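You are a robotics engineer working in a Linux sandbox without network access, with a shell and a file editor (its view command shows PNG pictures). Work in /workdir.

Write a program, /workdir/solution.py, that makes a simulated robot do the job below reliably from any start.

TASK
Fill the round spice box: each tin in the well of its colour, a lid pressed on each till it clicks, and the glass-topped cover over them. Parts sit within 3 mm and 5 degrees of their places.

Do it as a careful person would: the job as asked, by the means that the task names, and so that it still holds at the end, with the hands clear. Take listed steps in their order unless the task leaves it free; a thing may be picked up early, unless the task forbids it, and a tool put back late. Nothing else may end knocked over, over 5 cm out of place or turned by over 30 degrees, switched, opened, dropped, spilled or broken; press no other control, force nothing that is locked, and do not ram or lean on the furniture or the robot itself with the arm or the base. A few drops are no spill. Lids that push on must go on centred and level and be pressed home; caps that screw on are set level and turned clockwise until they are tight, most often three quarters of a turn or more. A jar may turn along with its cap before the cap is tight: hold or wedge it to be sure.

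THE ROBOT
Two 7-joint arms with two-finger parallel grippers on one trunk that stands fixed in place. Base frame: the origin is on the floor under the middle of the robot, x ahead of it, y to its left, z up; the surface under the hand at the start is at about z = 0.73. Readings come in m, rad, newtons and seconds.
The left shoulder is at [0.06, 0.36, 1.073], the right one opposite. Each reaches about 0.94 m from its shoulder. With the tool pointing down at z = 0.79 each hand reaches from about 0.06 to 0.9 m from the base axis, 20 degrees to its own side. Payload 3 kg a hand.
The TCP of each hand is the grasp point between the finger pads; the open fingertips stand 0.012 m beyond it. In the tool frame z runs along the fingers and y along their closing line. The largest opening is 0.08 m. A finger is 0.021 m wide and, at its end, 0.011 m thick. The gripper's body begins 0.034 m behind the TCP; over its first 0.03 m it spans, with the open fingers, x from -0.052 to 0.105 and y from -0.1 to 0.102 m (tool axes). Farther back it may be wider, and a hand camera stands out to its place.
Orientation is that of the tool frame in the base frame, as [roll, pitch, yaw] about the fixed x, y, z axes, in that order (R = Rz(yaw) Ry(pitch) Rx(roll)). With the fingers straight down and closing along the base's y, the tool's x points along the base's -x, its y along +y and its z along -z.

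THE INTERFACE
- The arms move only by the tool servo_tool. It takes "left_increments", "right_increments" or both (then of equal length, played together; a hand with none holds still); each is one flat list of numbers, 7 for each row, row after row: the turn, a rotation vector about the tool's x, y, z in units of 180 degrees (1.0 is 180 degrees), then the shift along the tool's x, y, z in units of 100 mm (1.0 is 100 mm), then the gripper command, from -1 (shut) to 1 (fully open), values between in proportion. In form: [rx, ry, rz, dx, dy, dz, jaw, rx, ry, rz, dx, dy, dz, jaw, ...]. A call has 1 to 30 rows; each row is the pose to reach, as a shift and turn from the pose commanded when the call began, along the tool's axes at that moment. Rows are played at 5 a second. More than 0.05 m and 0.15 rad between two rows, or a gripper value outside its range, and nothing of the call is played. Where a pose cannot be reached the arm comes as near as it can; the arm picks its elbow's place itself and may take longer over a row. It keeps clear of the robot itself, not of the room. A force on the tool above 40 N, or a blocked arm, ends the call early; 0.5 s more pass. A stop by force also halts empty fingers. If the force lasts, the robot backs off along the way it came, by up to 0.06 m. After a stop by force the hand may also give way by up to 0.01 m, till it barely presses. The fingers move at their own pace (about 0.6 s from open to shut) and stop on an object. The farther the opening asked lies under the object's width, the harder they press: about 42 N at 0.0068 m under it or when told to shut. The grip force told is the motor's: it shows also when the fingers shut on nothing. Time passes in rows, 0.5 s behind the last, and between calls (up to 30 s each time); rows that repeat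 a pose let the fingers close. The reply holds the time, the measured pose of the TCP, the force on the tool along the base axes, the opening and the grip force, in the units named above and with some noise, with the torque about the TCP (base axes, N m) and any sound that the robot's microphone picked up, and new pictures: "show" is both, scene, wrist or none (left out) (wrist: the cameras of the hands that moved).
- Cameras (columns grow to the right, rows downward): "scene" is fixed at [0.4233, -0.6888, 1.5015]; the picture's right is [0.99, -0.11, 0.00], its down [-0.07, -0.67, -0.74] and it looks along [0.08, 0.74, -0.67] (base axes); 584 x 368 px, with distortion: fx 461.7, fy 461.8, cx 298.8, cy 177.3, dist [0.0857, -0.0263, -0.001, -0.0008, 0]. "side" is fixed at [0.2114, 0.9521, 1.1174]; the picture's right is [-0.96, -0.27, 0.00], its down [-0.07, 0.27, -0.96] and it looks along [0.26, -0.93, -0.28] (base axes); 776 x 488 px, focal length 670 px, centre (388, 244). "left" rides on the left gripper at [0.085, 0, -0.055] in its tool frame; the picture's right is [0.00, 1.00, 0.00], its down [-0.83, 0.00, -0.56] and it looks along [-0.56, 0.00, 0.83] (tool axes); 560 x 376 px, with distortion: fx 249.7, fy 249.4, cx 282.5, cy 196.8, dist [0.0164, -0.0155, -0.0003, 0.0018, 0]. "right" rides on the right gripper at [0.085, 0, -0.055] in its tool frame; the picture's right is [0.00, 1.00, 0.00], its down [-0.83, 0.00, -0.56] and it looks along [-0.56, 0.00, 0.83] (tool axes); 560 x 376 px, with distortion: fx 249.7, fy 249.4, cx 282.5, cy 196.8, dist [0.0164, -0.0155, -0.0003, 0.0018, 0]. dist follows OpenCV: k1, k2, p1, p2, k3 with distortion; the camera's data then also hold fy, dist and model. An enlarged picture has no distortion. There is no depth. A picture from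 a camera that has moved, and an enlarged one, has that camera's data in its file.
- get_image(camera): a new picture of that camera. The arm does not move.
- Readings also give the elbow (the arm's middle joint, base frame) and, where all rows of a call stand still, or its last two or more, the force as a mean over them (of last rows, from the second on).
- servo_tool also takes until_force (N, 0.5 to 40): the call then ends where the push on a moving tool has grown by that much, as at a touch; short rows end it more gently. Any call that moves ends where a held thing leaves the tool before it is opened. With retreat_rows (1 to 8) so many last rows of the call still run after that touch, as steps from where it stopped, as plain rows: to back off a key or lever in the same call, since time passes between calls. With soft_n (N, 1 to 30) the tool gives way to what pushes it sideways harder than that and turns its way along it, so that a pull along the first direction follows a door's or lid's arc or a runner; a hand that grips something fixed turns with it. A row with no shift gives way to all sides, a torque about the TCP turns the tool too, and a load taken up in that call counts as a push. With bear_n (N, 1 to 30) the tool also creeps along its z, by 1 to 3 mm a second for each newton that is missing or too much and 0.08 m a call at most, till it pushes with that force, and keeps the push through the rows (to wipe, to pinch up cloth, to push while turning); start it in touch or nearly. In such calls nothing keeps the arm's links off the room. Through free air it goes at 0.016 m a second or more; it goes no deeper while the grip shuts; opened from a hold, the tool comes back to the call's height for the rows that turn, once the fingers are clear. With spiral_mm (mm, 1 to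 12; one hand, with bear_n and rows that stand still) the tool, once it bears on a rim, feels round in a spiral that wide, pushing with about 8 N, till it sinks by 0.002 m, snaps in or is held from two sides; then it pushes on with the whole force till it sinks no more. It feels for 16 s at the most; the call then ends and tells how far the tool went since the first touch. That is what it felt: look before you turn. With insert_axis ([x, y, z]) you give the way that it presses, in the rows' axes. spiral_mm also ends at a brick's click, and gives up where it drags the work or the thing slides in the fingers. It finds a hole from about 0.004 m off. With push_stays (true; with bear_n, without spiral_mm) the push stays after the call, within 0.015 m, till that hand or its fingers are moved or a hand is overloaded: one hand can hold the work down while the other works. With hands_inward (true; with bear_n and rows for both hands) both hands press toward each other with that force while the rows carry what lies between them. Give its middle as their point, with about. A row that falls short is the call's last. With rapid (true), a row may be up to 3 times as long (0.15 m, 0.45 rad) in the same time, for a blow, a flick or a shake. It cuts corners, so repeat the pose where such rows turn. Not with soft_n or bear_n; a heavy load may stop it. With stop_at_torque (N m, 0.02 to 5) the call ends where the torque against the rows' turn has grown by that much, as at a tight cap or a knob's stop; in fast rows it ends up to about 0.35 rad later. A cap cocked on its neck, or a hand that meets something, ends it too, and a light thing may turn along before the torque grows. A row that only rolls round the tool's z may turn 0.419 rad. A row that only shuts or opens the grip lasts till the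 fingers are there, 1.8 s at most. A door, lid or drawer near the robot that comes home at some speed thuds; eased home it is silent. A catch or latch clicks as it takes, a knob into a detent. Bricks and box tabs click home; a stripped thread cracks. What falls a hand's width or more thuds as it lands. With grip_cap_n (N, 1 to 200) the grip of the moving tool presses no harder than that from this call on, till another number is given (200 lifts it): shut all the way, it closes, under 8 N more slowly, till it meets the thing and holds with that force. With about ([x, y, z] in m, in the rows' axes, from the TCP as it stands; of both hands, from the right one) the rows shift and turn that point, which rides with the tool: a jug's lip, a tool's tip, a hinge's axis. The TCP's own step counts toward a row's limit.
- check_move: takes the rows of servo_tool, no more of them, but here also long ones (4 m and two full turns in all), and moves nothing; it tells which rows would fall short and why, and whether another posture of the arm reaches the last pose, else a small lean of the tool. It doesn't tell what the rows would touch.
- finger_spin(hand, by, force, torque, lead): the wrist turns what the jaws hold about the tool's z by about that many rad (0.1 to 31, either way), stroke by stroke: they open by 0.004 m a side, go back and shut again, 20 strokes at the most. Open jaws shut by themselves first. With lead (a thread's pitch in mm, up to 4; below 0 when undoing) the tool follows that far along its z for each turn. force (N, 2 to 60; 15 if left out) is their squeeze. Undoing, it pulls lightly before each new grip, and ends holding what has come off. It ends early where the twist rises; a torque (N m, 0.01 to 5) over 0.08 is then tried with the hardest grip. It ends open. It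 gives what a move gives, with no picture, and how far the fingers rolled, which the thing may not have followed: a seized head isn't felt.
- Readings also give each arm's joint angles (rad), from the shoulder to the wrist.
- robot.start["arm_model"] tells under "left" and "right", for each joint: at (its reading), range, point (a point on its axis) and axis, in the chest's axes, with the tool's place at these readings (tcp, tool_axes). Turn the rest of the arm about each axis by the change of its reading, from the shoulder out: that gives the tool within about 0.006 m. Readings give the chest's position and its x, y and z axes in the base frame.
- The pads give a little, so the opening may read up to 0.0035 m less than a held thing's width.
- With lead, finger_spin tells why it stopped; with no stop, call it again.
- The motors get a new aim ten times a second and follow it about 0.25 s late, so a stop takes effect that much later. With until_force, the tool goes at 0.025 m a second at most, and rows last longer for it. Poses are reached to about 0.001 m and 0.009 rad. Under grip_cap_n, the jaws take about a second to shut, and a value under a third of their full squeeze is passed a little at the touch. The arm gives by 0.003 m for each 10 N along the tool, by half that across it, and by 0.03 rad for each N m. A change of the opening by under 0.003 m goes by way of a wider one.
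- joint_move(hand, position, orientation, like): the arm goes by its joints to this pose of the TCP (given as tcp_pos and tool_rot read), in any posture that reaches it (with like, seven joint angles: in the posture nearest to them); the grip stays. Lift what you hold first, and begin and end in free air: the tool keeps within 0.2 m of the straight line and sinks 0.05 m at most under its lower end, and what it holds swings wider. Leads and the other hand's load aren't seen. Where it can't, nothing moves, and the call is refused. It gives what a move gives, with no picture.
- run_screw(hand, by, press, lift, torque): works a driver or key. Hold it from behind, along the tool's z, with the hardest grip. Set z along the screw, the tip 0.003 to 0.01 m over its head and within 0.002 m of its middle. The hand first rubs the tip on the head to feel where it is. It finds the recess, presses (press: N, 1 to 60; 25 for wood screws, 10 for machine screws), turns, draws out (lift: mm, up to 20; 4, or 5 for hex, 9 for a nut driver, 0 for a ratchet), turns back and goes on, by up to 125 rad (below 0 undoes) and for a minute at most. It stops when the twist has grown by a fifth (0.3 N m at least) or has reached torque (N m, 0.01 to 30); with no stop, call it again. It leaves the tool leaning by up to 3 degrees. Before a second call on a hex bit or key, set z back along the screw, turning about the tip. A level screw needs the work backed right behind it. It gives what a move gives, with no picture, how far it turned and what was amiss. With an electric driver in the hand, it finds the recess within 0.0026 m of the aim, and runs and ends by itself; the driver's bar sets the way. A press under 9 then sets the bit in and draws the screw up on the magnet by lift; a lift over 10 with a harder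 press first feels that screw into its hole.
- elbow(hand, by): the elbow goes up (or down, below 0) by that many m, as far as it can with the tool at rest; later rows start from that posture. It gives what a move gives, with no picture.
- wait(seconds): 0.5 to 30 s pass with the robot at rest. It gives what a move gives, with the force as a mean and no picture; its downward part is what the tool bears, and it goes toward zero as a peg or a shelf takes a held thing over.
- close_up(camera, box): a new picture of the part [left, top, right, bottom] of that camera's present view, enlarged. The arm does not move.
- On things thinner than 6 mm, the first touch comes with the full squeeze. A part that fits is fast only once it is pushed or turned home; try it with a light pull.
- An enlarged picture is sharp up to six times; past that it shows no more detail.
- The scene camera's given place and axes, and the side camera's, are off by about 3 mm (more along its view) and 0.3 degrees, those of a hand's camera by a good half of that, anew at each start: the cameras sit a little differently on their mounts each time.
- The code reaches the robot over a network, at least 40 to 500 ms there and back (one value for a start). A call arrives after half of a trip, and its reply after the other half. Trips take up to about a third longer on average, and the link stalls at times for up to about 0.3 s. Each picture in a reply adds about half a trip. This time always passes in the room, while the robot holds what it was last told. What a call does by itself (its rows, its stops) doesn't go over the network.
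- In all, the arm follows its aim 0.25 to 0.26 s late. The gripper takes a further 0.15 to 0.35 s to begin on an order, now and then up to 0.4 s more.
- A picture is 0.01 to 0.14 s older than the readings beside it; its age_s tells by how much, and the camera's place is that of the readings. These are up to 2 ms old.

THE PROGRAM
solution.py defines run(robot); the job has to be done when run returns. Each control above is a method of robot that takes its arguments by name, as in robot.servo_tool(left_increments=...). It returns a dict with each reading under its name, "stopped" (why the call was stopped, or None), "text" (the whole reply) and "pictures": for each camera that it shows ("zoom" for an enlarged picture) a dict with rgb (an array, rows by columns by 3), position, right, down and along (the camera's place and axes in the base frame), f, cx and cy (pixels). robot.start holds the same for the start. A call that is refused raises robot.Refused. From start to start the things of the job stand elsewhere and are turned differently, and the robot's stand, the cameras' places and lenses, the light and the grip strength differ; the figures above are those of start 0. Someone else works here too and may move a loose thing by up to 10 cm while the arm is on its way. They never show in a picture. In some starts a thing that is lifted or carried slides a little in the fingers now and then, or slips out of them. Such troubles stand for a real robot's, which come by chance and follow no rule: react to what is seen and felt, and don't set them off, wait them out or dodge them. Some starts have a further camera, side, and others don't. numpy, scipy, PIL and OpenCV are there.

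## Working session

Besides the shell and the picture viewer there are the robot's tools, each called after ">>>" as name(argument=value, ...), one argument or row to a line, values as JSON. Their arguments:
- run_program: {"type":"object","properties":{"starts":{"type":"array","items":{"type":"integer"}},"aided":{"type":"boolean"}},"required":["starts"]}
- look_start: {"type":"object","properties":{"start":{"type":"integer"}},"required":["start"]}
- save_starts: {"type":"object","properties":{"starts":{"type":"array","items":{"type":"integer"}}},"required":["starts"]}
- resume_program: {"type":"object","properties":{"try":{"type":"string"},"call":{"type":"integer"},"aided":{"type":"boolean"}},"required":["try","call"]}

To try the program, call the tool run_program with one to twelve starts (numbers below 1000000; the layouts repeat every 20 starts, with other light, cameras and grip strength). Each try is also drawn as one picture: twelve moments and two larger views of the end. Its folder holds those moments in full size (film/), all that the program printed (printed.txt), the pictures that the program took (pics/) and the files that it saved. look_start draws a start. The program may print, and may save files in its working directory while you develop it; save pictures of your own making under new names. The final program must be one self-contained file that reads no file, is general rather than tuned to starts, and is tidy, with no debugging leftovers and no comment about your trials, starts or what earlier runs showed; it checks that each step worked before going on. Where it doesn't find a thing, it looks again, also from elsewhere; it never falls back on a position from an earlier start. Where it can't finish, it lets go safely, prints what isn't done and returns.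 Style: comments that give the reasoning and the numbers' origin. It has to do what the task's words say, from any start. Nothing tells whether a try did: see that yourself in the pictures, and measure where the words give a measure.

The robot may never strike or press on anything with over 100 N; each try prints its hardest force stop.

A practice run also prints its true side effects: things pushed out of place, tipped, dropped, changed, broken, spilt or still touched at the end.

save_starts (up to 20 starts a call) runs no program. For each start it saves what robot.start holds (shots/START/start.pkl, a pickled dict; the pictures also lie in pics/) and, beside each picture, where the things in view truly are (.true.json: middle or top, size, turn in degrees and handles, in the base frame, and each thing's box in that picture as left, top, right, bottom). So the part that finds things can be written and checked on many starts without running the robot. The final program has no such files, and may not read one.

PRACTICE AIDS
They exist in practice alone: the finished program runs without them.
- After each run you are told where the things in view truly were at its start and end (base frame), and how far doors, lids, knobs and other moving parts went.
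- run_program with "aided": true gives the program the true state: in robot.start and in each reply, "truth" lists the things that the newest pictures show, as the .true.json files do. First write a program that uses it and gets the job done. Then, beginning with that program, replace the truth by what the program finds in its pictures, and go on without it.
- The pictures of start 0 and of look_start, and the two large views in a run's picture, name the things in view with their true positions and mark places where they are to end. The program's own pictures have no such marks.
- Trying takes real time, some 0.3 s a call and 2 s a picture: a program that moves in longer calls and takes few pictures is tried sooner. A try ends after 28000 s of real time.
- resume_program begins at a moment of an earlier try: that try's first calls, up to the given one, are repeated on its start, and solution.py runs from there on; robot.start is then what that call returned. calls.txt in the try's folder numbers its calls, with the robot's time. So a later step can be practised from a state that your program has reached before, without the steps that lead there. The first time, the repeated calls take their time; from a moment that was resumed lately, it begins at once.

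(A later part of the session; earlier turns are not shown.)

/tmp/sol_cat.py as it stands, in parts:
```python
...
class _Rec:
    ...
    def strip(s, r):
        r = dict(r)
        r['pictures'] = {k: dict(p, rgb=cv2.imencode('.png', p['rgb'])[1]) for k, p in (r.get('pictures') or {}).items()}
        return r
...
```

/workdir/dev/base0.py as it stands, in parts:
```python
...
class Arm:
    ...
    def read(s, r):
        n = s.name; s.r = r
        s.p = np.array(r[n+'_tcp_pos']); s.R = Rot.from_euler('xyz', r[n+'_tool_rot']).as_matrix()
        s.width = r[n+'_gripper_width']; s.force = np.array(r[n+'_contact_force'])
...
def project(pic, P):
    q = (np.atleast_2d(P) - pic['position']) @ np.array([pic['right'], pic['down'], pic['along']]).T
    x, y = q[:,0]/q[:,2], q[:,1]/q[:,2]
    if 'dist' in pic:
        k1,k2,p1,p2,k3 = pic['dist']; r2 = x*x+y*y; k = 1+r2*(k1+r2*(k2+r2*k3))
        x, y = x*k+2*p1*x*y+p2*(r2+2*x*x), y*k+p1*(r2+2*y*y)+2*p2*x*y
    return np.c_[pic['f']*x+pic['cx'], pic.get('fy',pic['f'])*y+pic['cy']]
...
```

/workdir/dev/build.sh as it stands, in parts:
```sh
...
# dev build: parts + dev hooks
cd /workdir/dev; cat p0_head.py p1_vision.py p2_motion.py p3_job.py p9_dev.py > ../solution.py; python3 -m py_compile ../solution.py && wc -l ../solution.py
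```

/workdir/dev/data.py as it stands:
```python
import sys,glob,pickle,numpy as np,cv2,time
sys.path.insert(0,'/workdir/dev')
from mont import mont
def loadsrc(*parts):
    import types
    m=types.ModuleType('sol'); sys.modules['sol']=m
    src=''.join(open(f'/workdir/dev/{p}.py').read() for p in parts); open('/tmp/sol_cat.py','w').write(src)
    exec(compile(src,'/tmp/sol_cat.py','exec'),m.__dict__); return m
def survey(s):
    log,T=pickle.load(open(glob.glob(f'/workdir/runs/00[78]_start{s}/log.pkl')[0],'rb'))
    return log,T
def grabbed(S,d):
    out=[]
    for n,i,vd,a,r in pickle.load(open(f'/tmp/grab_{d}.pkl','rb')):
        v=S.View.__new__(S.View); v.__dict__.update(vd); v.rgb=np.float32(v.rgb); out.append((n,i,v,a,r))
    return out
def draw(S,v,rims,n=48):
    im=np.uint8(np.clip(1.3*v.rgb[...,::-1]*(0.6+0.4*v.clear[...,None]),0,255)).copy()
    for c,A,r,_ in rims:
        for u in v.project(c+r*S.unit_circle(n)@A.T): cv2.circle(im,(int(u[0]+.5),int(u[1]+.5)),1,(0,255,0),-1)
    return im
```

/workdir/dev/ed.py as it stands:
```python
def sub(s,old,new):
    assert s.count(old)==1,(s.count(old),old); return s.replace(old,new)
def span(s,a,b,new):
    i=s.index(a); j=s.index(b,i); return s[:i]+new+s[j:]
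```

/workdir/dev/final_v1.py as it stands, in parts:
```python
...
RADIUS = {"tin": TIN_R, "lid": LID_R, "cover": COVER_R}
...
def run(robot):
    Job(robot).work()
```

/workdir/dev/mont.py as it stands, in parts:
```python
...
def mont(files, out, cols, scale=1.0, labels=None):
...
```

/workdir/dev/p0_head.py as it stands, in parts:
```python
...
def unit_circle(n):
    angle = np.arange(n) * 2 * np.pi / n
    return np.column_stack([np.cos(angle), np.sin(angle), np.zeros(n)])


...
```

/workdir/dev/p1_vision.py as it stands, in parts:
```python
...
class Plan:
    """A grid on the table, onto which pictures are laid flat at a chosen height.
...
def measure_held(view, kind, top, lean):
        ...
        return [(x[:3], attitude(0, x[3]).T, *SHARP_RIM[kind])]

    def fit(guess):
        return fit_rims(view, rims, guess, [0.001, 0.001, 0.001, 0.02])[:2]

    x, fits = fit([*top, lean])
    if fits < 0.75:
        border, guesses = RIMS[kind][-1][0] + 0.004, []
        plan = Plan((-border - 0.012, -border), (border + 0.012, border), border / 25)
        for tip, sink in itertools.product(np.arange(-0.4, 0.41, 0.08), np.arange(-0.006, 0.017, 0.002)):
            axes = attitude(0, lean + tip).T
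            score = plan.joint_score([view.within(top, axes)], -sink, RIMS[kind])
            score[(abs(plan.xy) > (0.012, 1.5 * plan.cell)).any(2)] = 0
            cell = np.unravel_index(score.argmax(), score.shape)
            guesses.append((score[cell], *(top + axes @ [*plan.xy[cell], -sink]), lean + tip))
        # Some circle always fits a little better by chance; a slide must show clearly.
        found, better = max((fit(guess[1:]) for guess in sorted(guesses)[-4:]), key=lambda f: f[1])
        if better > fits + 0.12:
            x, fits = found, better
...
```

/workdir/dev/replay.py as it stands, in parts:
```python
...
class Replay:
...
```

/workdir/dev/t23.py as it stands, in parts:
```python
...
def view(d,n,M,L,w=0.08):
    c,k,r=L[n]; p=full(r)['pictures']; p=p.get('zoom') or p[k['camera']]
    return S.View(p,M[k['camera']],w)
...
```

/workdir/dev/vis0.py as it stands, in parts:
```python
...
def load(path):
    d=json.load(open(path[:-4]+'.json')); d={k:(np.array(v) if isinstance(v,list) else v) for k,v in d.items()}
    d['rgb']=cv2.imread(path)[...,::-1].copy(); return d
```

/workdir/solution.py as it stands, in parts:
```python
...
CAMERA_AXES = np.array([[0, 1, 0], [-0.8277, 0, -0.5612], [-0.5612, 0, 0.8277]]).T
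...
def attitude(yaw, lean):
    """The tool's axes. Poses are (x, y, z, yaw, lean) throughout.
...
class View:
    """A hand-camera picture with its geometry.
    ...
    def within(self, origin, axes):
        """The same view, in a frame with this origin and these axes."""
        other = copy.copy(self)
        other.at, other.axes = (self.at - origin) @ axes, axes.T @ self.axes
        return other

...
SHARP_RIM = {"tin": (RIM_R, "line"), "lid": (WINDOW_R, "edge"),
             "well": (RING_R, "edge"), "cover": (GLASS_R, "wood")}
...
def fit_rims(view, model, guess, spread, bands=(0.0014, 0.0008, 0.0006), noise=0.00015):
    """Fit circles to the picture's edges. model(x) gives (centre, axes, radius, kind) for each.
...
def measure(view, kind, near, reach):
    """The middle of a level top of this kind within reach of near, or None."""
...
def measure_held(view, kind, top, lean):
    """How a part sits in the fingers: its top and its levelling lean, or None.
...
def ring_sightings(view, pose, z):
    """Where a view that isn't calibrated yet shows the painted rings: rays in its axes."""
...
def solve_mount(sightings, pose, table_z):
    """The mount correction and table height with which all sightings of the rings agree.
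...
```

View /workdir/runs/023_start139/film.png

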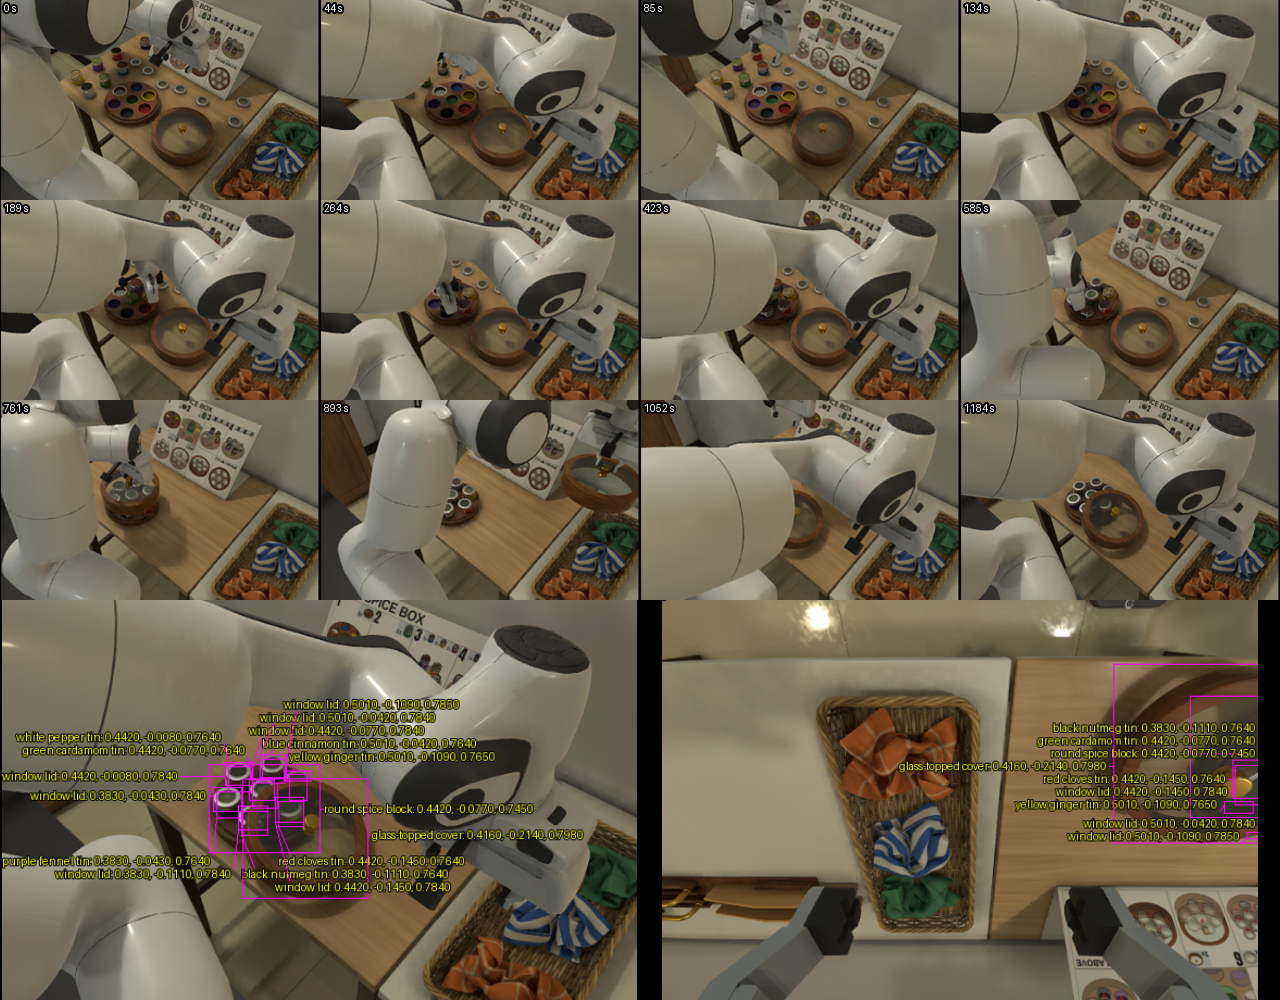

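```bash
cd /workdir; ls runs/023_start139 runs/023_start139/film; ls runs/023_start139/pics | grep png | tr '\n' ' '; echo; sed -n '325,460p' runs/023_start139/calls.txt | tr '\n' ';'
```

```text
runs/023_start139:
calls.txt
film
film.png
pics
printed.txt
solution.py

runs/023_start139/film:
00_0s.png
01_44s.png
02_85s.png
03_134s.png
04_189s.png
05_264s.png
06_423s.png
07_585s.png
08_761s.png
09_893s.png
10_1052s.png
11_1184s.png
000_left.png 000_right.png 000_scene.png 000_side.png 005_left.png 009_left.png 013_right.png 015_right.png 018_zoom.png 020_zoom.png 023_zoom.png 027_zoom.png 029_zoom.png 032_zoom.png 034_left.png 037_left.png 039_left.png 042_left.png 044_left.png 047_right.png 049_right.png 053_right.png 056_right.png 058_right.png 062_zoom.png 071_zoom.png 080_zoom.png 084_zoom.png 091_zoom.png 100_zoom.png 103_zoom.png 110_zoom.png 116_zoom.png 120_zoom.png 123_zoom.png 130_zoom.png 139_zoom.png 142_zoom.png 149_zoom.png 155_zoom.png 157_zoom.png 160_zoom.png 168_zoom.png 172_zoom.png 182_left.png 184_left.png 186_left.png 188_left.png 190_left.png 192_right.png 195_right.png 198_right.png 200_right.png 202_right.png 206_zoom.png 217_left.png 219_left.png 221_left.png 223_left.png 225_left.png 228_right.png 230_right.png 233_right.png 235_right.png 237_right.png 241_zoom.png 248_zoom.png 256_zoom.png 259_zoom.png 266_zoom.png 273_zoom.png 276_zoom.png 283_zoom.png 290_zoom.png 293_zoom.png 300_zoom.png 307_zoom.png 312_zoom.png 318_zoom.png 326_zoom.png 329_zoom.png 335_zoom.png 343_zoom.png 346_zoom.png 352_zoom.png 360_zoom.png 363_zoom.png 369_zoom.png 377_zoom.png 380_zoom.png 386_zoom.png 393_zoom.png 397_zoom.png 403_zoom.png 408_zoom.png 410_zoom.png 413_zoom.png 419_zoom.png 421_zoom.png 424_zoom.png 429_zoom.png 431_zoom.png 434_zoom.png 439_zoom.png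 441_zoom.png 444_zoom.png 450_zoom.png 452_zoom.png 455_zoom.png 460_zoom.png 462_zoom.png 470_left.png 472_left.png 475_left.png 477_left.png 479_left.png 481_right.png 483_right.png 486_right.png 488_right.png 490_right.png 502_left.png 504_left.png 506_left.png 508_left.png 510_left.png 512_right.png 514_right.png 518_right.png 520_right.png 525_left.png 527_left.png 529_left.png 531_left.png 533_left.png 535_right.png 537_right.png 540_right.png 542_right.png 545_right.png 547_left.png 549_left.png 552_left.png 554_left.png 556_left.png 558_right.png 560_right.png 564_right.png 566_right.png 568_right.png 571_left.png 573_left.png 576_left.png 578_left.png 580_left.png 582_right.png 584_right.png 587_right.png 589_right.png 591_right.png 593_left.png 595_left.png 599_left.png 601_left.png 603_left.png 605_right.png 607_right.png 610_right.png 612_right.png 614_right.png 616_left.png 618_left.png 622_left.png 624_left.png 626_left.png 629_right.png 631_right.png 634_right.png 636_right.png 638_right.png 640_left.png 642_left.png 645_left.png 647_left.png 649_left.png 651_right.png 653_right.png 656_right.png 658_right.png 661_right.png 
325 639.2 s servo_tool;326 640.8 s servo_tool;327 642.9 s servo_tool;328 646.3 s servo_tool;329 647.8 s servo_tool;330 649.4 s servo_tool;331 649.8 s close_up;332 650.7 s check_move;333 654.4 s servo_tool;334 654.9 s close_up;335 658.1 s servo_tool;336 660.6 s servo_tool;337 662.5 s servo_tool;338 664.6 s servo_tool;339 668.3 s servo_tool;340 668.7 s close_up;341 670.3 s servo_tool;342 672.0 s servo_tool;343 673.8 s servo_tool;344 677.9 s servo_tool;345 679.3 s servo_tool;346 681.0 s servo_tool;347 681.3 s close_up;348 682.0 s check_move;349 684.3 s servo_tool;350 684.6 s close_up;351 688.3 s servo_tool;352 690.8 s servo_tool;353 692.0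 s servo_tool;354 693.9 s servo_tool;355 697.0 s servo_tool;356 697.3 s close_up;357 699.4 s servo_tool;358 701.0 s servo_tool;359 703.2 s servo_tool;360 705.8 s servo_tool;361 706.1 s close_up;362 708.4 s servo_tool;363 708.8 s close_up;364 711.0 s servo_tool;365 712.4 s servo_tool;366 712.8 s close_up;367 714.9 s servo_tool;368 716.5 s servo_tool;369 718.6 s servo_tool;370 721.2 s servo_tool;371 721.6 s close_up;372 723.7 s servo_tool;373 724.1 s close_up;374 726.2 s servo_tool;375 727.7 s servo_tool;376 728.0 s close_up;377 730.1 s servo_tool;378 731.8 s servo_tool;379 733.8 s servo_tool;380 736.3 s servo_tool;381 736.7 s close_up;382 738.8 s servo_tool;383 739.2 s close_up;384 741.4 s servo_tool;385 742.9 s servo_tool;386 743.2 s close_up;387 745.3 s servo_tool;388 747.0 s servo_tool;389 749.0 s servo_tool;390 751.4 s servo_tool;391 751.8 s close_up;392 754.1 s servo_tool;393 754.5 s close_up;394 756.8 s servo_tool;395 758.2 s servo_tool;396 758.6 s close_up;397 760.7 s servo_tool;398 762.3 s servo_tool;399 764.6 s servo_tool;400 767.2 s servo_tool;401 767.6 s close_up;402 769.8 s servo_tool;403 770.2 s close_up;404 772.4 s servo_tool;405 773.9 s servo_tool;406 774.2 s close_up;407 776.3 s servo_tool;408 777.9 s servo_tool;409 780.0 s servo_tool;410 782.3 s servo_tool;411 782.7 s close_up;412 785.0 s servo_tool;413 785.4 s close_up;414 787.6 s servo_tool;415 790.5 s servo_tool;416 793.9 s servo_tool;417 796.3 s servo_tool;418 798.1 s servo_tool;419 802.0 s servo_tool;420 802.3 s get_image;421 804.4 s servo_tool;422 804.7 s get_image;423 808.0 s servo_tool;424 810.8 s servo_tool;425 811.1 s get_image;426 813.6 s servo_tool;427 813.9 s get_image;428 816.8 s servo_tool;429 817.1 s get_image;430 821.0 s servo_tool;431 821.3 s get_image;432 823.6 s servo_tool;433 823.9 s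 get_image;434 827.4 s servo_tool;435 830.6 s servo_tool;436 831.0 s get_image;437 833.8 s servo_tool;438 834.1 s get_image;439 837.6 s servo_tool;440 837.9 s get_image;441 845.8 s servo_tool;442 849.2 s servo_tool;443 851.8 s servo_tool;444 853.7 s servo_tool;445 855.2 s servo_tool;446 858.6 s servo_tool;447 860.6 s servo_tool;448 862.5 s servo_tool;449 865.6 s servo_tool;450 869.7 s servo_tool;451 870.0 s get_image;452 872.0 s servo_tool;453 872.4 s get_image;454 875.4 s servo_tool;455 875.8 s get_image;456 878.2 s servo_tool;457 878.6 s get_image;458 881.4 s servo_tool;459 881.7 s get_image;460 885.8 s servo_tool;
```

```bash
cd /workdir && cat dev/mont.py | head -30; python3 - <<'EOF'
import json,numpy as np
from PIL import Image, ImageDraw
d='runs/023_start139/pics/'
names=['393_zoom','397_zoom','403_zoom','408_zoom','410_zoom','413_zoom','419_zoom','455_zoom','460_zoom']
W,H=520,400
M=Image.new('RGB',(W*3,H*3))
for k,n in enumerate(names):
    im=Image.open(d+n+'.png').convert('RGB'); print(n,im.size); im.thumbnail((W,H)); ImageDraw.Draw(im).text((3,3),n,fill='yellow'); M.paste(im,(k%3*W,k//3*H))
M.save('dev/m0.png')
import sys; sys.path.insert(0,'.')
import solution as S
from scipy.spatial.transform import Rotation
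for n in ['397_zoom','403_zoom','408_zoom','410_zoom','413_zoom','419_zoom','421_zoom','424_zoom','429_zoom','431_zoom','434_zoom','439_zoom','441_zoom','444_zoom','450_zoom','452_zoom','455_zoom','460_zoom','462_zoom']:
    j=json.load(open(d+n+'.json'))
    A=Rotation.from_matrix(np.column_stack([j['right'],j['down'],j['along']])).as_matrix()@S.CAMERA_AXES.T
    at=np.array(j['position'])-A@S.CAMERA_AT
    print(n,np.round(at,4),np.round(np.degrees([np.arctan2(-A[0,1],A[1,1]),-np.arcsin(A[2,0]),np.arcsin(A[2,1])]),1))
EOF
```

```text
import cv2, numpy as np, sys
def mont(files, out, cols, scale=1.0, labels=None):
    ims=[cv2.imread(f) if isinstance(f,str) else f for f in files]
    ims=[cv2.resize(i,None,fx=scale,fy=scale,interpolation=cv2.INTER_AREA if scale<1 else cv2.INTER_CUBIC) for i in ims]
    h=max(i.shape[0] for i in ims); w=max(i.shape[1] for i in ims)
    rows=(len(ims)+cols-1)//cols
    M=np.zeros((rows*h,cols*w,3),np.uint8)
    for k,i in enumerate(ims):
        r,c=divmod(k,cols); M[r*h:r*h+i.shape[0],c*w:c*w+i.shape[1]]=i
        if labels: cv2.putText(M,str(labels[k]),(c*w+4,r*h+16),0,0.55,(0,255,255),1,cv2.LINE_AA)
    cv2.imwrite(out,M)
393_zoom (560, 375)
397_zoom (560, 375)
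403_zoom (560, 375)
408_zoom (560, 375)
410_zoom (560, 375)
413_zoom (560, 375)
419_zoom (560, 375)
455_zoom (560, 375)
460_zoom (560, 375)
397_zoom [ 0.4473 -0.3225  0.8897] [-0.  -0.  -0.1]
403_zoom [ 0.4425 -0.0748  0.8716] [ 0.3  0.3 -0. ]
408_zoom [ 0.443  -0.0783  0.829 ] [-0.2  0.  -0.4]
410_zoom [ 0.4429 -0.0782  0.8291] [-0.2  0.  -0.4]
413_zoom [ 0.4434 -0.0787  0.8714] [-0.2 -0.1 -0. ]
419_zoom [ 0.4433 -0.0785  0.8293] [ 0.2 -0.1 -0.2]
421_zoom [ 0.4434 -0.0785  0.8293] [ 0.2 -0.1 -0.2]
424_zoom [ 0.4429 -0.0781  0.8712] [ 0.2 -0.1 -0.3]
429_zoom [ 0.4428 -0.0781  0.8293] [ 0.2  0.1 -0.3]
431_zoom [ 0.4429 -0.0781  0.8292] [ 0.2  0.2 -0.3]
434_zoom [ 0.4435 -0.0777  0.8703] [ 0.2 -0.2  0. ]
439_zoom [ 0.4442 -0.0782  0.8296] [ 0.1  0.  -0.4]
441_zoom [ 0.4442 -0.0782  0.8296] [ 0.1  0.  -0.4]
444_zoom [ 0.4432 -0.0775  0.8718] [ 0.2 -0.2  0. ]
450_zoom [ 0.443  -0.0775  0.8295] [ 0.1  0.2 -0.3]
452_zoom [ 0.4431 -0.0775  0.8295] [ 0.2  0.2 -0.3]
455_zoom [ 0.4442 -0.0784  0.8707] [ 0.2 -0.2  0. ]
460_zoom [ 0.4436 -0.0782  0.8304] [ 0.1  0.  -0.8]
462_zoom [ 0.4437 -0.0784  0.83  ] [ 0.1  0.3 -0.1]
```

View /workdir/dev/m0.png

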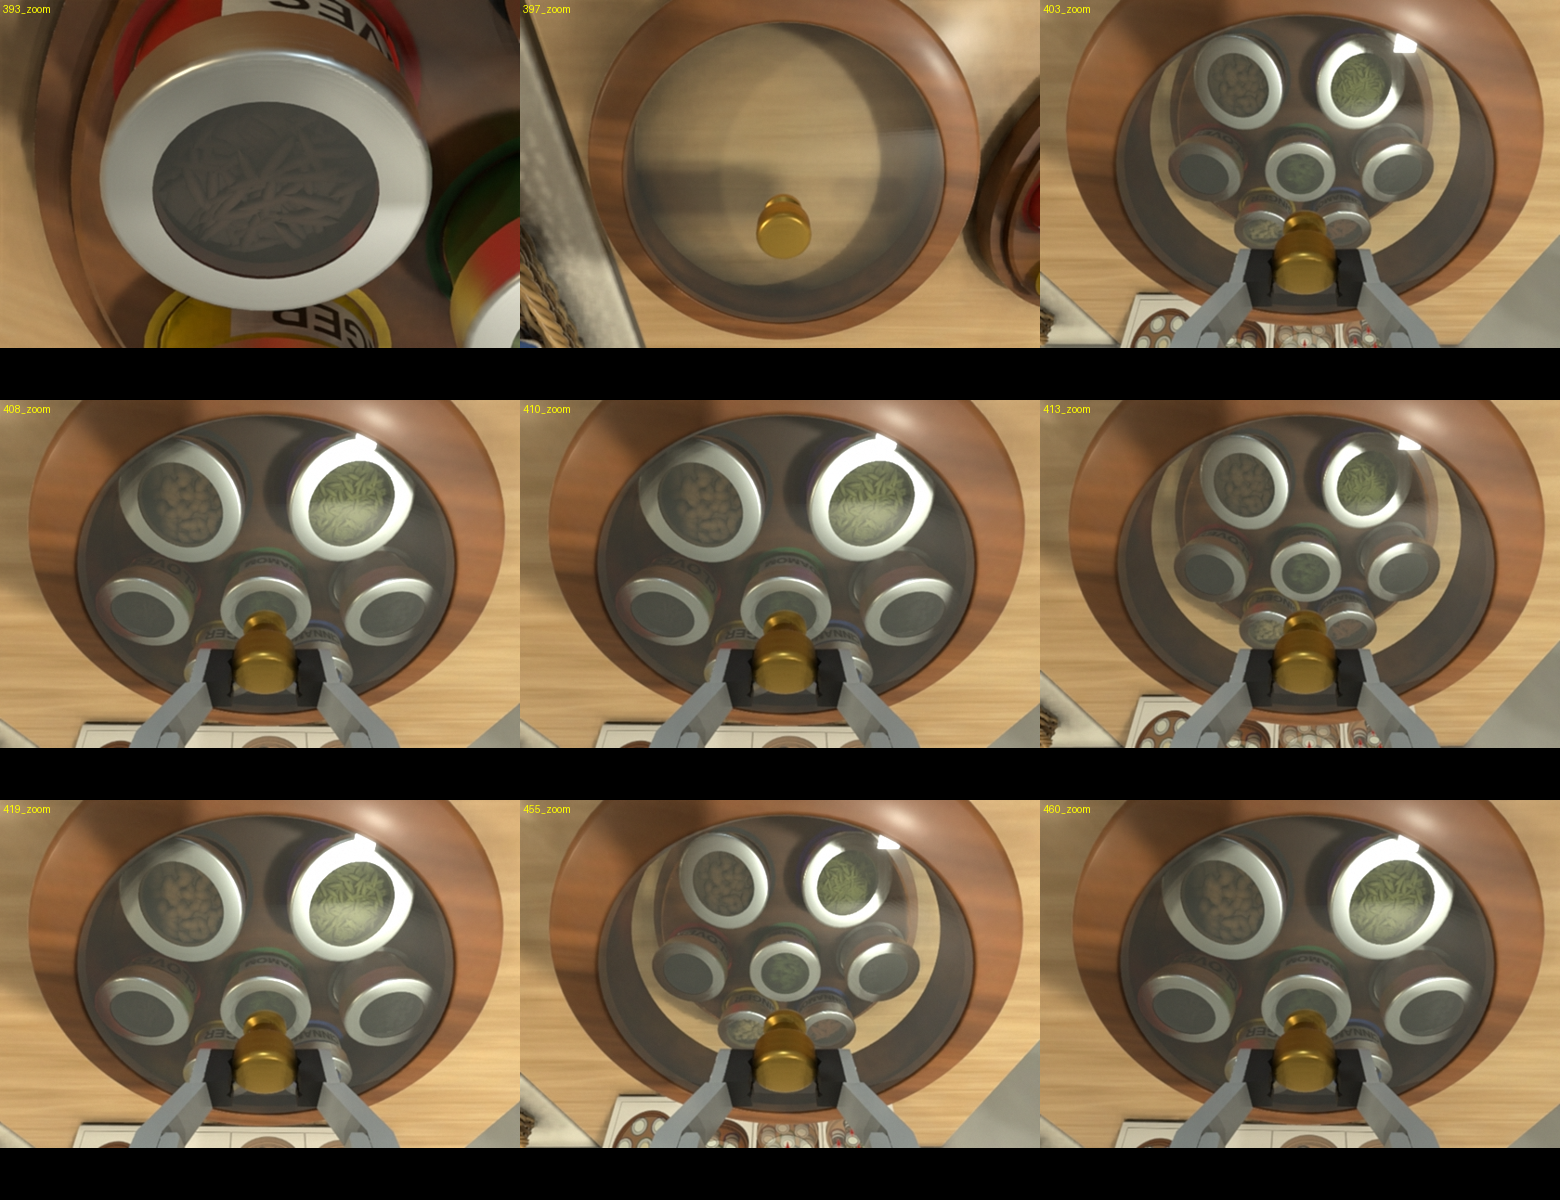

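```bash
cd /workdir && mkdir -p dev/keep139 && cp -r runs/023_start139/pics dev/keep139/ && cat > dev/t33.py <<'EOF'
import json,sys,numpy as np
from PIL import Image
sys.path.insert(0,'/workdir')
import solution as S
from scipy.spatial.transform import Rotation
d='/workdir/dev/keep139/pics/'
def pic(n):
    j=json.load(open(d+n+'.json')); j['rgb']=np.array(Image.open(d+n+'.png').convert('RGB')); return j
block=np.array([0.441,-0.075,np.radians(-90)%(np.pi/3)])
sight=[]
for n in ('018_zoom','020_zoom','023_zoom'):
    v=S.View(pic(n),np.zeros(6),0.08); sight+=S.ring_sightings(v,block,0.76)
mount,z,block,miss=S.solve_mount(sight,block,0.73)
if __name__=='__main__':
    print(len(sight),mount*1000,z,block,miss)
    v=S.View(pic('397_zoom'),mount,0.04)
    top=S.measure(v,'cover',np.array([0.444,-0.319,z+0.046]),0.01); print('top',top)
    load=np.array([0,0,0.024]); lean=0
    for n in ['403_zoom','408_zoom','410_zoom','413_zoom','419_zoom','421_zoom','424_zoom','429_zoom','455_zoom','460_zoom','462_zoom']:
        v=S.View(pic(n),mount,0.027); w=v.within(v.tool_at,v.tool_axes)
        rims=lambda x:[(x[:3],S.attitude(0,x[3]).T,*S.SHARP_RIM['cover'])]
        out=[]
        for sink in (0,0.004,0.006,0.008):
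            x,f,s=S.fit_rims(w,rims,[0,0,0.024+sink,0],[0.001,0.001,0.001,0.02]); out.append(f'{np.round(x[:3]*1000,1)} {np.degrees(x[3]):.1f} f{f:.2f}')
        r=S.measure_held(w,'cover',load,lean)
        print(n,' | '.join(out),'=>',r and (np.round(r[0]*1000,1),round(np.degrees(r[1]),1)))
        if r: load,lean=r
EOF
python3 dev/t33.py; sed -n '/^def measure_held/,/^def well_places/p' solution.py | head -5
```

```text
21 [-0.33947374 -1.473959    1.11113788 -1.15820964  1.85756307 -0.43569165] 0.7293719188138321 [ 0.44210077 -0.07630064  0.53384543] 2.9100757738225683e-05
top [ 0.44540123 -0.31993047  0.77537192]
403_zoom [ 1.2 -0.2 25.8] -4.1 f0.35 | [ 0.9  0.  30.3] -0.3 f0.80 | [ 0.8  0.1 30.4] -0.1 f0.94 | [ 0.8  0.  30.5] 0.1 f0.87 => None
408_zoom [ 1.   0.1 27.7] -2.8 f0.39 | [ 0.8  0.4 30.2] -0.6 f0.67 | [ 0.8  0.4 30.2] -0.4 f0.67 | [ 0.8  0.3 30.9] 0.4 f0.72 => None
410_zoom [ 1.2  0.  26.1] -4.2 f0.35 | [ 0.8  0.4 30.3] -0.4 f0.69 | [ 0.8  0.4 30.3] -0.4 f0.69 | [ 0.8  0.3 31. ] 0.4 f0.70 => None
413_zoom [ 0.6 -0.2 23.5] -2.4 f0.22 | [ 0.8  0.4 30.3] -0.6 f0.67 | [ 0.8  0.4 30.4] -0.5 f0.70 | [ 0.9  0.4 31. ] 0.0 f0.74 => None
419_zoom [ 0.9 -0.2 26.5] -3.4 f0.31 | [ 1.   0.1 30.2] -1.3 f0.67 | [ 0.7  0.3 30.7] -0.2 f0.89 | [ 0.7  0.2 30.9] -0.0 f0.80 => None
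421_zoom [ 1.  -0.2 26.1] -4.0 f0.35 | [ 0.8  0.2 30.5] -0.6 f0.74 | [ 0.8  0.2 30.6] -0.5 f0.78 | [ 0.7  0.2 30.9] -0.1 f0.81 => None
424_zoom [ 1.1 -0.3 25.4] -4.5 f0.33 | [ 0.9  0.2 30.4] -1.1 f0.65 | [ 0.7  0.3 30.8] -0.3 f0.85 | [ 0.7  0.2 31. ] 0.0 f0.76 => None
429_zoom [ 1.2 -0.1 25.9] -4.3 f0.37 | [ 0.9  0.2 30.6] -0.4 f0.67 | [ 0.8  0.3 30.6] -0.3 f0.74 | [ 0.8  0.3 31.1] 0.3 f0.76 => None
455_zoom [ 1.2 -0.2 25.4] -4.7 f0.30 | [ 1.   0.2 30.8] -0.7 f0.59 | [ 0.9  0.3 31.1] -0.2 f0.72 | [ 0.8  0.4 31.3] 0.2 f0.89 => None
460_zoom [ 1.   0.2 26.9] -3.6 f0.33 | [ 0.7  0.1 29.9] -0.6 f0.54 | [ 0.7  0.4 30.3] -0.8 f0.59 | [ 1.   0.6 32.1] -0.3 f0.49 => None
462_zoom [ 1.  -0.3 25.3] -3.5 f0.26 | [ 1.   0.1 31.4] -0.2 f0.65 | [ 0.9  0.1 31.6] 0.2 f0.87 | [ 0.9  0.1 31.7] 0.3 f0.98 => None
def measure_held(view, kind, top, lean):
    """How a part sits in the fingers: its top and its levelling lean, or None.

    The view is in the tool frame. A part that has slid can only have gone along
    the pads and turned about the closing line, so these are searched.
```

```bash
cd /workdir && ls runs/*/log.pkl | wc -l; du -ch runs/*/log.pkl | tail -1; ls runs/*/notes.txt | wc -l; python3 - <<'EOF'
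import glob,re,pickle,numpy as np
# slides seen, by kind
for f in sorted(glob.glob('runs/*/notes.txt')):
    kind=None
    for l in open(f):
        m=re.search(r'grip (tin|lid|cover)',l)
        if m: kind=m.group(1)
        m=re.search(r' load \[(\S+) (\S+) (\S+)\] (\S+) (\S+)',l)
        if m:
            x,y,z,t,fi=map(float,m.groups())
            if max(abs(x),abs(z))>2.2 or abs(t)>3 or fi<0.6: print(f[5:18],kind,l.strip())
EOF
cat dev/replay.py | head -40
```

```text
54
860M	total
29
011_start43/n tin 271 #136 load [10.18 -0.08 -2.92] -8.29 0.97
011_start43/n tin 283 #144 load [-0.23 0.03 0.33] -3.06 1.00
011_start43/n tin 572 #304 load [-1.58 0.05 3.45] -2.39 0.91
011_start43/n tin 581 #309 load [0.02 -0.07 -1.05] 5.43 0.86
011_start43/n tin 582 #311 load [-3.56 0.07 -1.18] 10.97 0.91
011_start43/n tin 588 #313 load [-1.82 0.09 -2.65] 14.03 0.95
011_start45/n tin 228 #124 load [-7.54 -0.32 1.90] 0.46 0.63
011_start45/n lid 372 #224 load [0.31 0.04 -1.32] -5.17 1.00
011_start55/n tin 208 #112 load [2.79 0.01 -1.32] -5.70 0.95
016_start65/n tin 206 #91 load [4.75 0.03 0.49] -4.28 0.76
016_start65/n tin 215 #94 load [-10.76 -0.04 1.24] 4.60 1.00
018_start85/n tin 545 #224 load [-1.45 -0.10 3.74] -0.27 1.00
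019_start102/ tin 322 #152 load [10.98 0.11 -4.29] -6.50 1.00
019_start102/ tin 416 #189 load [-2.86 0.02 0.92] 0.89 0.80
019_start102/ tin 429 #196 load [2.36 0.03 -2.22] -1.41 1.00
019_start105/ tin 197 #82 load [-1.07 0.05 5.32] -0.44 0.98
019_start109/ tin 226 #104 load [0.55 -0.19 2.78] -0.03 0.98
019_start110/ tin 136 #56 load [-1.36 0.06 4.02] -0.10 1.00
from data import *
def loadlog(d):
    L=pickle.load(open(glob.glob(f'/workdir/runs/{d}*/log.pkl')[0],'rb'))
    return L
def full(r):
    r=dict(r); r['pictures']={k:dict(p,rgb=cv2.imdecode(p['rgb'],1)) for k,p in r['pictures'].items()}; return r
class End(Exception): pass
class Replay:
    replaying=True
    class Refused(Exception): pass
    def __init__(s,d,stop=10**9):
        s.L=loadlog(d); s.i=0; s.start=full(s.L[0][2]); s.stop=stop
    def __getattr__(s,n):
        def call(**kw):
            s.i+=1
            if s.i>=len(s.L) or s.i>s.stop: raise End('end')
            if s.L[s.i][0]!=n: raise End(f'diverged at {s.i}: {n} vs {s.L[s.i][0]}')
            return full(s.L[s.i][2])
        return call
```

```bash
cd /workdir && python3 - <<'EOF'
import glob,pickle,numpy as np
# where did loads leave the hand?
for f in sorted(glob.glob('runs/*/log.pkl')):
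    try: log=pickle.load(open(f,'rb'))
    except Exception as e: print(f,e); continue
    if not isinstance(log,list): continue
    held={}
    for i,(n,kw,r) in enumerate(log):
        if n!='servo_tool': continue
        h='left' if 'left_increments' in kw else 'right'
        rows=kw[h+'_increments']; w=r[h+'_gripper_width']; p=np.array(r[h+'_tcp_pos'])
        if rows[-1]>-0.99: held.pop(h,None); continue
        if h not in held:
            if w>0.02: held[h]=(i,w,p)
        elif w<held[h][1]-0.006:
            i0,w0,p0=held.pop(h); print(f[5:18],f'w{w0*1000:.0f} calls after grip {i-i0} moved {np.round((p-p0)*1000)}',(r['stopped'] or '')[:60])
EOF
```

```text
Traceback (most recent call last):
  File "<stdin>", line 8, in <module>
ValueError: too many values to unpack (expected 3)
```

```bash
cd /workdir && python3 - <<'EOF'
import glob,pickle,numpy as np
n_runs=0
for f in sorted(glob.glob('runs/*/log.pkl')):
    log=pickle.load(open(f,'rb'))
    if not isinstance(log,list) or len(log[0])!=3: continue
    held={}; n_runs+=1
    for i,(n,kw,r) in enumerate(log):
        if n!='servo_tool': continue
        h='left' if 'left_increments' in kw else 'right'
        rows=kw[h+'_increments']; w=r[h+'_gripper_width']; p=np.array(r[h+'_tcp_pos'])
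        if rows[-1]>-0.99: held.pop(h,None); continue
        if h not in held:
            if w>0.02: held[h]=(i,w,p)
        elif w<held[h][1]-0.006:
            i0,w0,p0=held.pop(h); print(f[5:17],f'w{w0*1000:.0f} calls after grip {i-i0} moved {np.round((p-p0)*1000)}',(r['stopped'] or '')[:50])
print(n_runs)
EOF
python3 - <<'EOF'
import json,glob,numpy as np,sys
sys.path.insert(0,'/workdir')
L=open('/workdir/runs/023_start139/calls.txt').read().split('\n')
print(';'.join(L[459:480]))
EOF
```

```text
010_start41/ w44 calls after grip 2 moved [-11. -28.  71.] stopped in row 3 (left hand): the held thing left 
010_start41/ w44 calls after grip 1 moved [-0.  0. 69.] stopped in row 4 (left hand): the held thing left 
011_start43/ w44 calls after grip 1 moved [-1. -1. 72.] stopped in row 5 (left hand): the held thing left 
011_start43/ w45 calls after grip 1 moved [-0.  0. 71.] stopped in row 5 (left hand): the held thing left 
011_start59/ w45 calls after grip 1 moved [-1. -1. 70.] stopped in row 5 (left hand): the held thing left 
016_start68/ w44 calls after grip 1 moved [ 0. -0. 70.] stopped in row 5 (left hand): the held thing left 
016_start72/ w45 calls after grip 1 moved [ 2.  0. 71.] stopped in row 5 (left hand): the held thing left 
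018_start92/ w44 calls after grip 1 moved [-0.  0. 71.] stopped in row 5 (left hand): the held thing left 
018_start92/ w44 calls after grip 1 moved [-0. -0. 69.] stopped in row 5 (left hand): the held thing left 
018_start99/ w45 calls after grip 1 moved [-1.  1. 69.] stopped in row 5 (left hand): the held thing left 
019_start101 w44 calls after grip 1 moved [-1. -1. 70.] stopped in row 5 (left hand): the held thing left 
022_start129 w27 calls after grip 1 moved [-1.  1. 73.] 
31
460 885.8 s servo_tool;461 886.1 s get_image;462 888.4 s servo_tool;463 888.7 s get_image;464 892.3 s servo_tool;465 895.6 s servo_tool;466 895.9 s get_image;467 898.8 s servo_tool;468 899.1 s get_image;469 901.1 s servo_tool;470 902.6 s servo_tool;471 905.4 s servo_tool;472 909.3 s servo_tool;473 909.7 s get_image;474 911.7 s servo_tool;475 912.0 s get_image;476 915.1 s servo_tool;477 915.4 s get_image;478 917.9 s servo_tool;479 918.2 s get_image;480 921.1 s servo_tool
```

```bash
cd /workdir/dev && cat data.py | head -20; nproc; cat > t34.py <<'EOF'
# collect in-hand views from logged runs
import sys,glob,pickle,io,contextlib,numpy as np,cv2,copy
sys.path.insert(0,'/workdir/dev')
import final_v1 as S
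from replay import Replay,End
from multiprocessing import Pool
def one(d):
    cv2.setNumThreads(1)
    out=[]; orig=S.measure_held
    def spy(view,kind,top,lean):
        r=orig(view,kind,top,lean)
        v=copy.copy(view); v.rgb=cv2.imencode('.png',view.rgb.astype(np.uint8))[1]; v.clear=cv2.imencode('.png',view.clear)[1]
        out.append((d,v.__dict__,kind,top.copy(),lean,r)); return r
    S.measure_held=spy
    try:
        with contextlib.redirect_stdout(io.StringIO()): S.run(Replay(d))
    except End as e: print(d,e)
    except Exception as e: print(d,'ERR',repr(e))
    S.measure_held=orig
    return out
if __name__=='__main__':
    ds=[p.split('/')[-2] for p in sorted(glob.glob('/workdir/runs/0[12][892]_*/log.pkl')) if p.split('/')[-2][:3] in('018','019','022')]
    with Pool(4) as P: res=sum(P.map(one,ds,1),[])
    pickle.dump(res,open('/tmp/held.pkl','wb'))
    import collections; print(collections.Counter((r[2],r[5] is None) for r in res))
EOF
time python3 t34.py
```

```text
import sys,glob,pickle,numpy as np,cv2,time
sys.path.insert(0,'/workdir/dev')
from mont import mont
def loadsrc(*parts):
    import types
    m=types.ModuleType('sol'); sys.modules['sol']=m
    src=''.join(open(f'/workdir/dev/{p}.py').read() for p in parts); open('/tmp/sol_cat.py','w').write(src)
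    exec(compile(src,'/tmp/sol_cat.py','exec'),m.__dict__); return m
def survey(s):
    log,T=pickle.load(open(glob.glob(f'/workdir/runs/00[78]_start{s}/log.pkl')[0],'rb'))
    return log,T
def grabbed(S,d):
    out=[]
    for n,i,vd,a,r in pickle.load(open(f'/tmp/grab_{d}.pkl','rb')):
        v=S.View.__new__(S.View); v.__dict__.update(vd); v.rgb=np.float32(v.rgb); out.append((n,i,v,a,r))
    return out
def draw(S,v,rims,n=48):
    im=np.uint8(np.clip(1.3*v.rgb[...,::-1]*(0.6+0.4*v.clear[...,None]),0,255)).copy()
    for c,A,r,_ in rims:
        for u in v.project(c+r*S.unit_circle(n)@A.T): cv2.circle(im,(int(u[0]+.5),int(u[1]+.5)),1,(0,255,0),-1)
2
019_start110 diverged at 167: close_up vs servo_tool
019_start113 diverged at 250: close_up vs servo_tool
018_start85 diverged at 101: servo_tool vs get_image
018_start83 diverged at 80: check_move vs servo_tool
018_start95 diverged at 47: check_move vs servo_tool
019_start101 diverged at 188: close_up vs servo_tool
019_start107 diverged at 157: close_up vs servo_tool
Counter({('tin', False): 109, ('lid', False): 76, ('cover', False): 10})
real	4m23.857s
user	8m3.712s
sys	0m22.924s
```

```bash
cd /workdir/dev && python3 - <<'EOF'
from ed import *
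s=open('p1_vision.py').read()
s=sub(s,"""        plan = Plan((-border - 0.012, -border), (border + 0.012, border), border / 25)
        for tip, sink in itertools.product(np.arange(-0.4, 0.41, 0.08), np.arange(-0.006, 0.017, 0.002)):
""","""        # No step of the search may move the rim by more than 2 mm, or the fit won't catch it.
        plan = Plan((-border - 0.012, -border), (border + 0.012, border), min(border / 25, 0.0015))
        tips = np.linspace(-0.4, 0.4, 2 * round(0.4 * RADIUS[kind] / 0.002) + 1)
        for tip, sink in itertools.product(tips, np.arange(-0.006, 0.017, 0.002)):
""")
open('p1_vision.py','w').write(s)
EOF
cat > t35.py <<'EOF'
import sys,pickle,time,numpy as np,cv2
sys.path.insert(0,'/workdir/dev')
from data import loadsrc
from multiprocessing import Pool
import final_v1 as O
N=loadsrc('p0_head','p1_vision'); N.note=lambda *a:None
D=pickle.load(open('/tmp/held.pkl','rb'))
def view(S,vd):
    v=S.View.__new__(S.View); v.__dict__.update(vd); v.rgb=np.float32(cv2.imdecode(vd['rgb'],1)); v.clear=cv2.imdecode(vd['clear'],0); return v
def one(a):
    cv2.setNumThreads(1)
    k,seed=a; d,vd,kind,top,lean,r=D[k]; g=np.random.default_rng(seed)
    dx,sink,tip=g.uniform(-0.008,0.008)*(g.random()<0.6),g.uniform(0.002,0.012),g.uniform(-0.2,0.2)*(g.random()<0.5)
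    prior=r[0]-[dx,0,sink]; out=[]
    for S in (O,N):
        t=time.time(); q=S.measure_held(view(S,vd),kind,prior,r[1]-tip)
        out.append((np.nan,np.nan,time.time()-t) if q is None else (np.linalg.norm(q[0]-r[0])*1000,abs(np.degrees(q[1]-r[1])),time.time()-t))
    return kind,out,(dx,sink,tip),d
if __name__=='__main__':
    kinds=sys.argv[1].split(',')
    jobs=[(k,k*10+j) for k in range(len(D)) if D[k][2] in kinds for j in range(3 if D[k][2]=='cover' else 1)]
    with Pool(2) as P: R=P.map(one,jobs,1)
    for kind in kinds:
        A=np.array([o for k,o,_,_ in R if k==kind])
        for i,n in enumerate(('old','new')):
            e=A[:,i]; print(kind,n,'n',len(e),'none',np.isnan(e[:,0]).sum(),'err>1mm',(e[:,0]>1).sum(),'>2mm',(e[:,0]>2).sum(),'tip>2deg',(e[:,1]>2).sum(),'time %.1f'%e[:,2].mean())
    for k,o,p,d in R:
        if not o[1][0]<2 or o[1][1]>3: print(k,d,np.round(o[1],1),np.round(np.array(p)*[1000,1000,57.3],1))
EOF
time python3 t35.py cover,tin,lid
```

```text
cover old n 30 none 22 err>1mm 5 >2mm 0 tip>2deg 0 time 0.4
cover new n 30 none 0 err>1mm 16 >2mm 1 tip>2deg 0 time 4.0
tin old n 109 none 0 err>1mm 38 >2mm 14 tip>2deg 4 time 0.4
tin new n 109 none 0 err>1mm 38 >2mm 14 tip>2deg 4 time 0.4
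lid old n 76 none 2 err>1mm 27 >2mm 3 tip>2deg 0 time 0.6
lid new n 76 none 2 err>1mm 27 >2mm 3 tip>2deg 0 time 0.6
tin 018_start88 [2.2 0.  0.4] [3.8 2.4 0. ]
tin 018_start88 [2.6 0.1 0.4] [ 5.4  4.9 -0. ]
tin 018_start88 [2.6 0.1 0.4] [6.9 9.1 0.1]
lid 018_start88 [nan nan 0.6] [0.9 5.6 0. ]
tin 018_start92 [13.3 11.5  0. ] [-7.9 11.1 11.3]
lid 018_start92 [4.2 1.7 0.6] [0.  8.7 4.2]
lid 018_start92 [2.1 0.  0.6] [0.  4.  3.3]
tin 019_start100 [2.5 0.  0.4] [ 2.  11.2  1.5]
tin 019_start100 [10.7  6.5  0.4] [-0.4  7.2 -8.1]
tin 019_start102 [2.5 1.3 0.4] [-2.6  6.7  5.2]
tin 019_start102 [5.  1.1 0.4] [-1.6  7.7 -0. ]
tin 019_start102 [11.4  1.6  0. ] [ 0.  11.2 -0. ]
lid 019_start105 [nan nan 0.7] [1.3 2.8 4.7]
tin 019_start106 [2.8 0.3 0.4] [ 7.8 11.3 -1.3]
tin 019_start106 [8.9 5.9 0.4] [ -4.9   9.3 -11.3]
tin 019_start109 [2.2 0.2 0.4] [2.1 9.7 0. ]
cover 019_start109 [2.8 0.  4.3] [ 0.   4.2 -0. ]
tin 019_start115 [2.6 0.1 0.4] [0.  5.8 5.4]
tin 019_start115 [12.4  6.6  0.4] [ 2.1  8.  -9.8]
lid 022_start129 [2.3 0.  0.7] [-0.1  4.3  3.7]
real	2m34.746s
user	5m2.402s
sys	0m0.277s
```

```bash
cd /workdir/dev && cat > t36.py <<'EOF'
from t35 import *
from data import draw, mont
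ims=[]
for k in range(len(D)):
    d,vd,kind,top,lean,r=D[k]
    if kind=='cover' or d not in('018_start92','019_start100','019_start102','019_start106','019_start115','018_start88','019_start105'): continue
    g=np.random.default_rng(k*10)
    dx,sink,tip=g.uniform(-0.008,0.008)*(g.random()<0.6),g.uniform(0.002,0.012),g.uniform(-0.2,0.2)*(g.random()<0.5)
    prior=r[0]-[dx,0,sink]; v=view(N,vd); q=N.measure_held(v,kind,prior,r[1]-tip)
    if q is not None and np.linalg.norm(q[0]-r[0])<0.004: continue
    rims=lambda x:[(x[:3],N.attitude(0,x[3]).T,*N.SHARP_RIM[kind])]
    f=lambda x:np.round(N.fit_rims(v,rims,x,[0.001,0.001,0.001,0.02])[1:],2)
    print(d,kind,'ref',np.round(r[0]*1000,1),round(r[1],2),f([*r[0],r[1]]),'prior',np.round(prior*1000,1),f([*prior,r[1]-tip]),'got',q and (np.round(q[0]*1000,1),round(q[1],2),f([*q[0],q[1]])))
    im=np.uint8(v.rgb[...,::-1]*(0.6+0.4*v.clear[...,None])).copy()
    for x,c in (([*r[0],r[1]],(0,255,0)),)+((([*q[0],q[1]],(0,0,255)),) if q else ()):
        cc,A,rad,_=rims(np.array(x))[0]
        for u in v.project(cc+rad*N.unit_circle(40)@A.T): cv2.circle(im,(int(u[0]+.5),int(u[1]+.5)),2,c,-1)
    ims.append(im)
mont(ims,'m0.png',3,0.7)
EOF
python3 t36.py
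```

```text
018_start88 lid ref [ 0.1 -0.4  2.5] -0.0 [0.96 1.  ] prior [-0.8 -0.4 -3.1] [0.31 1.  ] got None
018_start92 tin ref [-0.3  0.3 -4.9] -0.0 [1.   0.64] prior [  7.6   0.3 -16. ] [1.   0.21] got (array([  7.9,   0.4, -15.3]), np.float64(-0.2), array([1.  , 0.21]))
018_start92 lid ref [-0.6  0.1  2.3] 0.0 [0.96 1.  ] prior [-0.6  0.1 -6.4] [0.25 0.76] got (array([-4. ,  0.7,  4.7]), np.float64(-0.03), array([0.96, 1.  ]))
019_start100 tin ref [ 0.8 -0.4 -4.4] -0.1 [0.98 0.61] prior [  1.2  -0.4 -11.6] [0.   0.58] got (array([11.2, -0.4, -6.8]), np.float64(-0.22), array([1.  , 0.56]))
019_start102 tin ref [-3.4 -0.  -2.8] 0.04 [0.83 0.65] prior [ -1.8  -0.  -10.4] [0.68 0.31] got (array([ 0.5, -0. , -5.9]), np.float64(0.02), array([1.  , 0.61]))
019_start102 tin ref [-1. -0. -5.] 0.02 [1.   0.61] prior [ -1.   -0.  -16.2] [0.78 0.25] got (array([ -1.1,  -1.5, -16.3]), np.float64(-0.01), array([0.  , 0.24]))
019_start105 lid ref [0.  0.1 3.2] 0.0 [0.97 1.  ] prior [-1.2  0.1  0.5] [0.24 1.  ] got None
019_start106 tin ref [-0.3  0.2 -5.6] 0.0 [0.95 0.61] prior [  4.6   0.2 -14.9] [0.46 0.51] got (array([ 8.4, -0. , -7.6]), np.float64(-0.1), array([1.  , 0.56]))
019_start115 tin ref [ 0.7 -0.4 -4.9] 0.01 [0.95 0.6 ] prior [ -1.5  -0.4 -12.9] [0.35 0.47] got (array([12.5, -0.2, -8.4]), np.float64(-0.11), array([1.  , 0.54]))
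```

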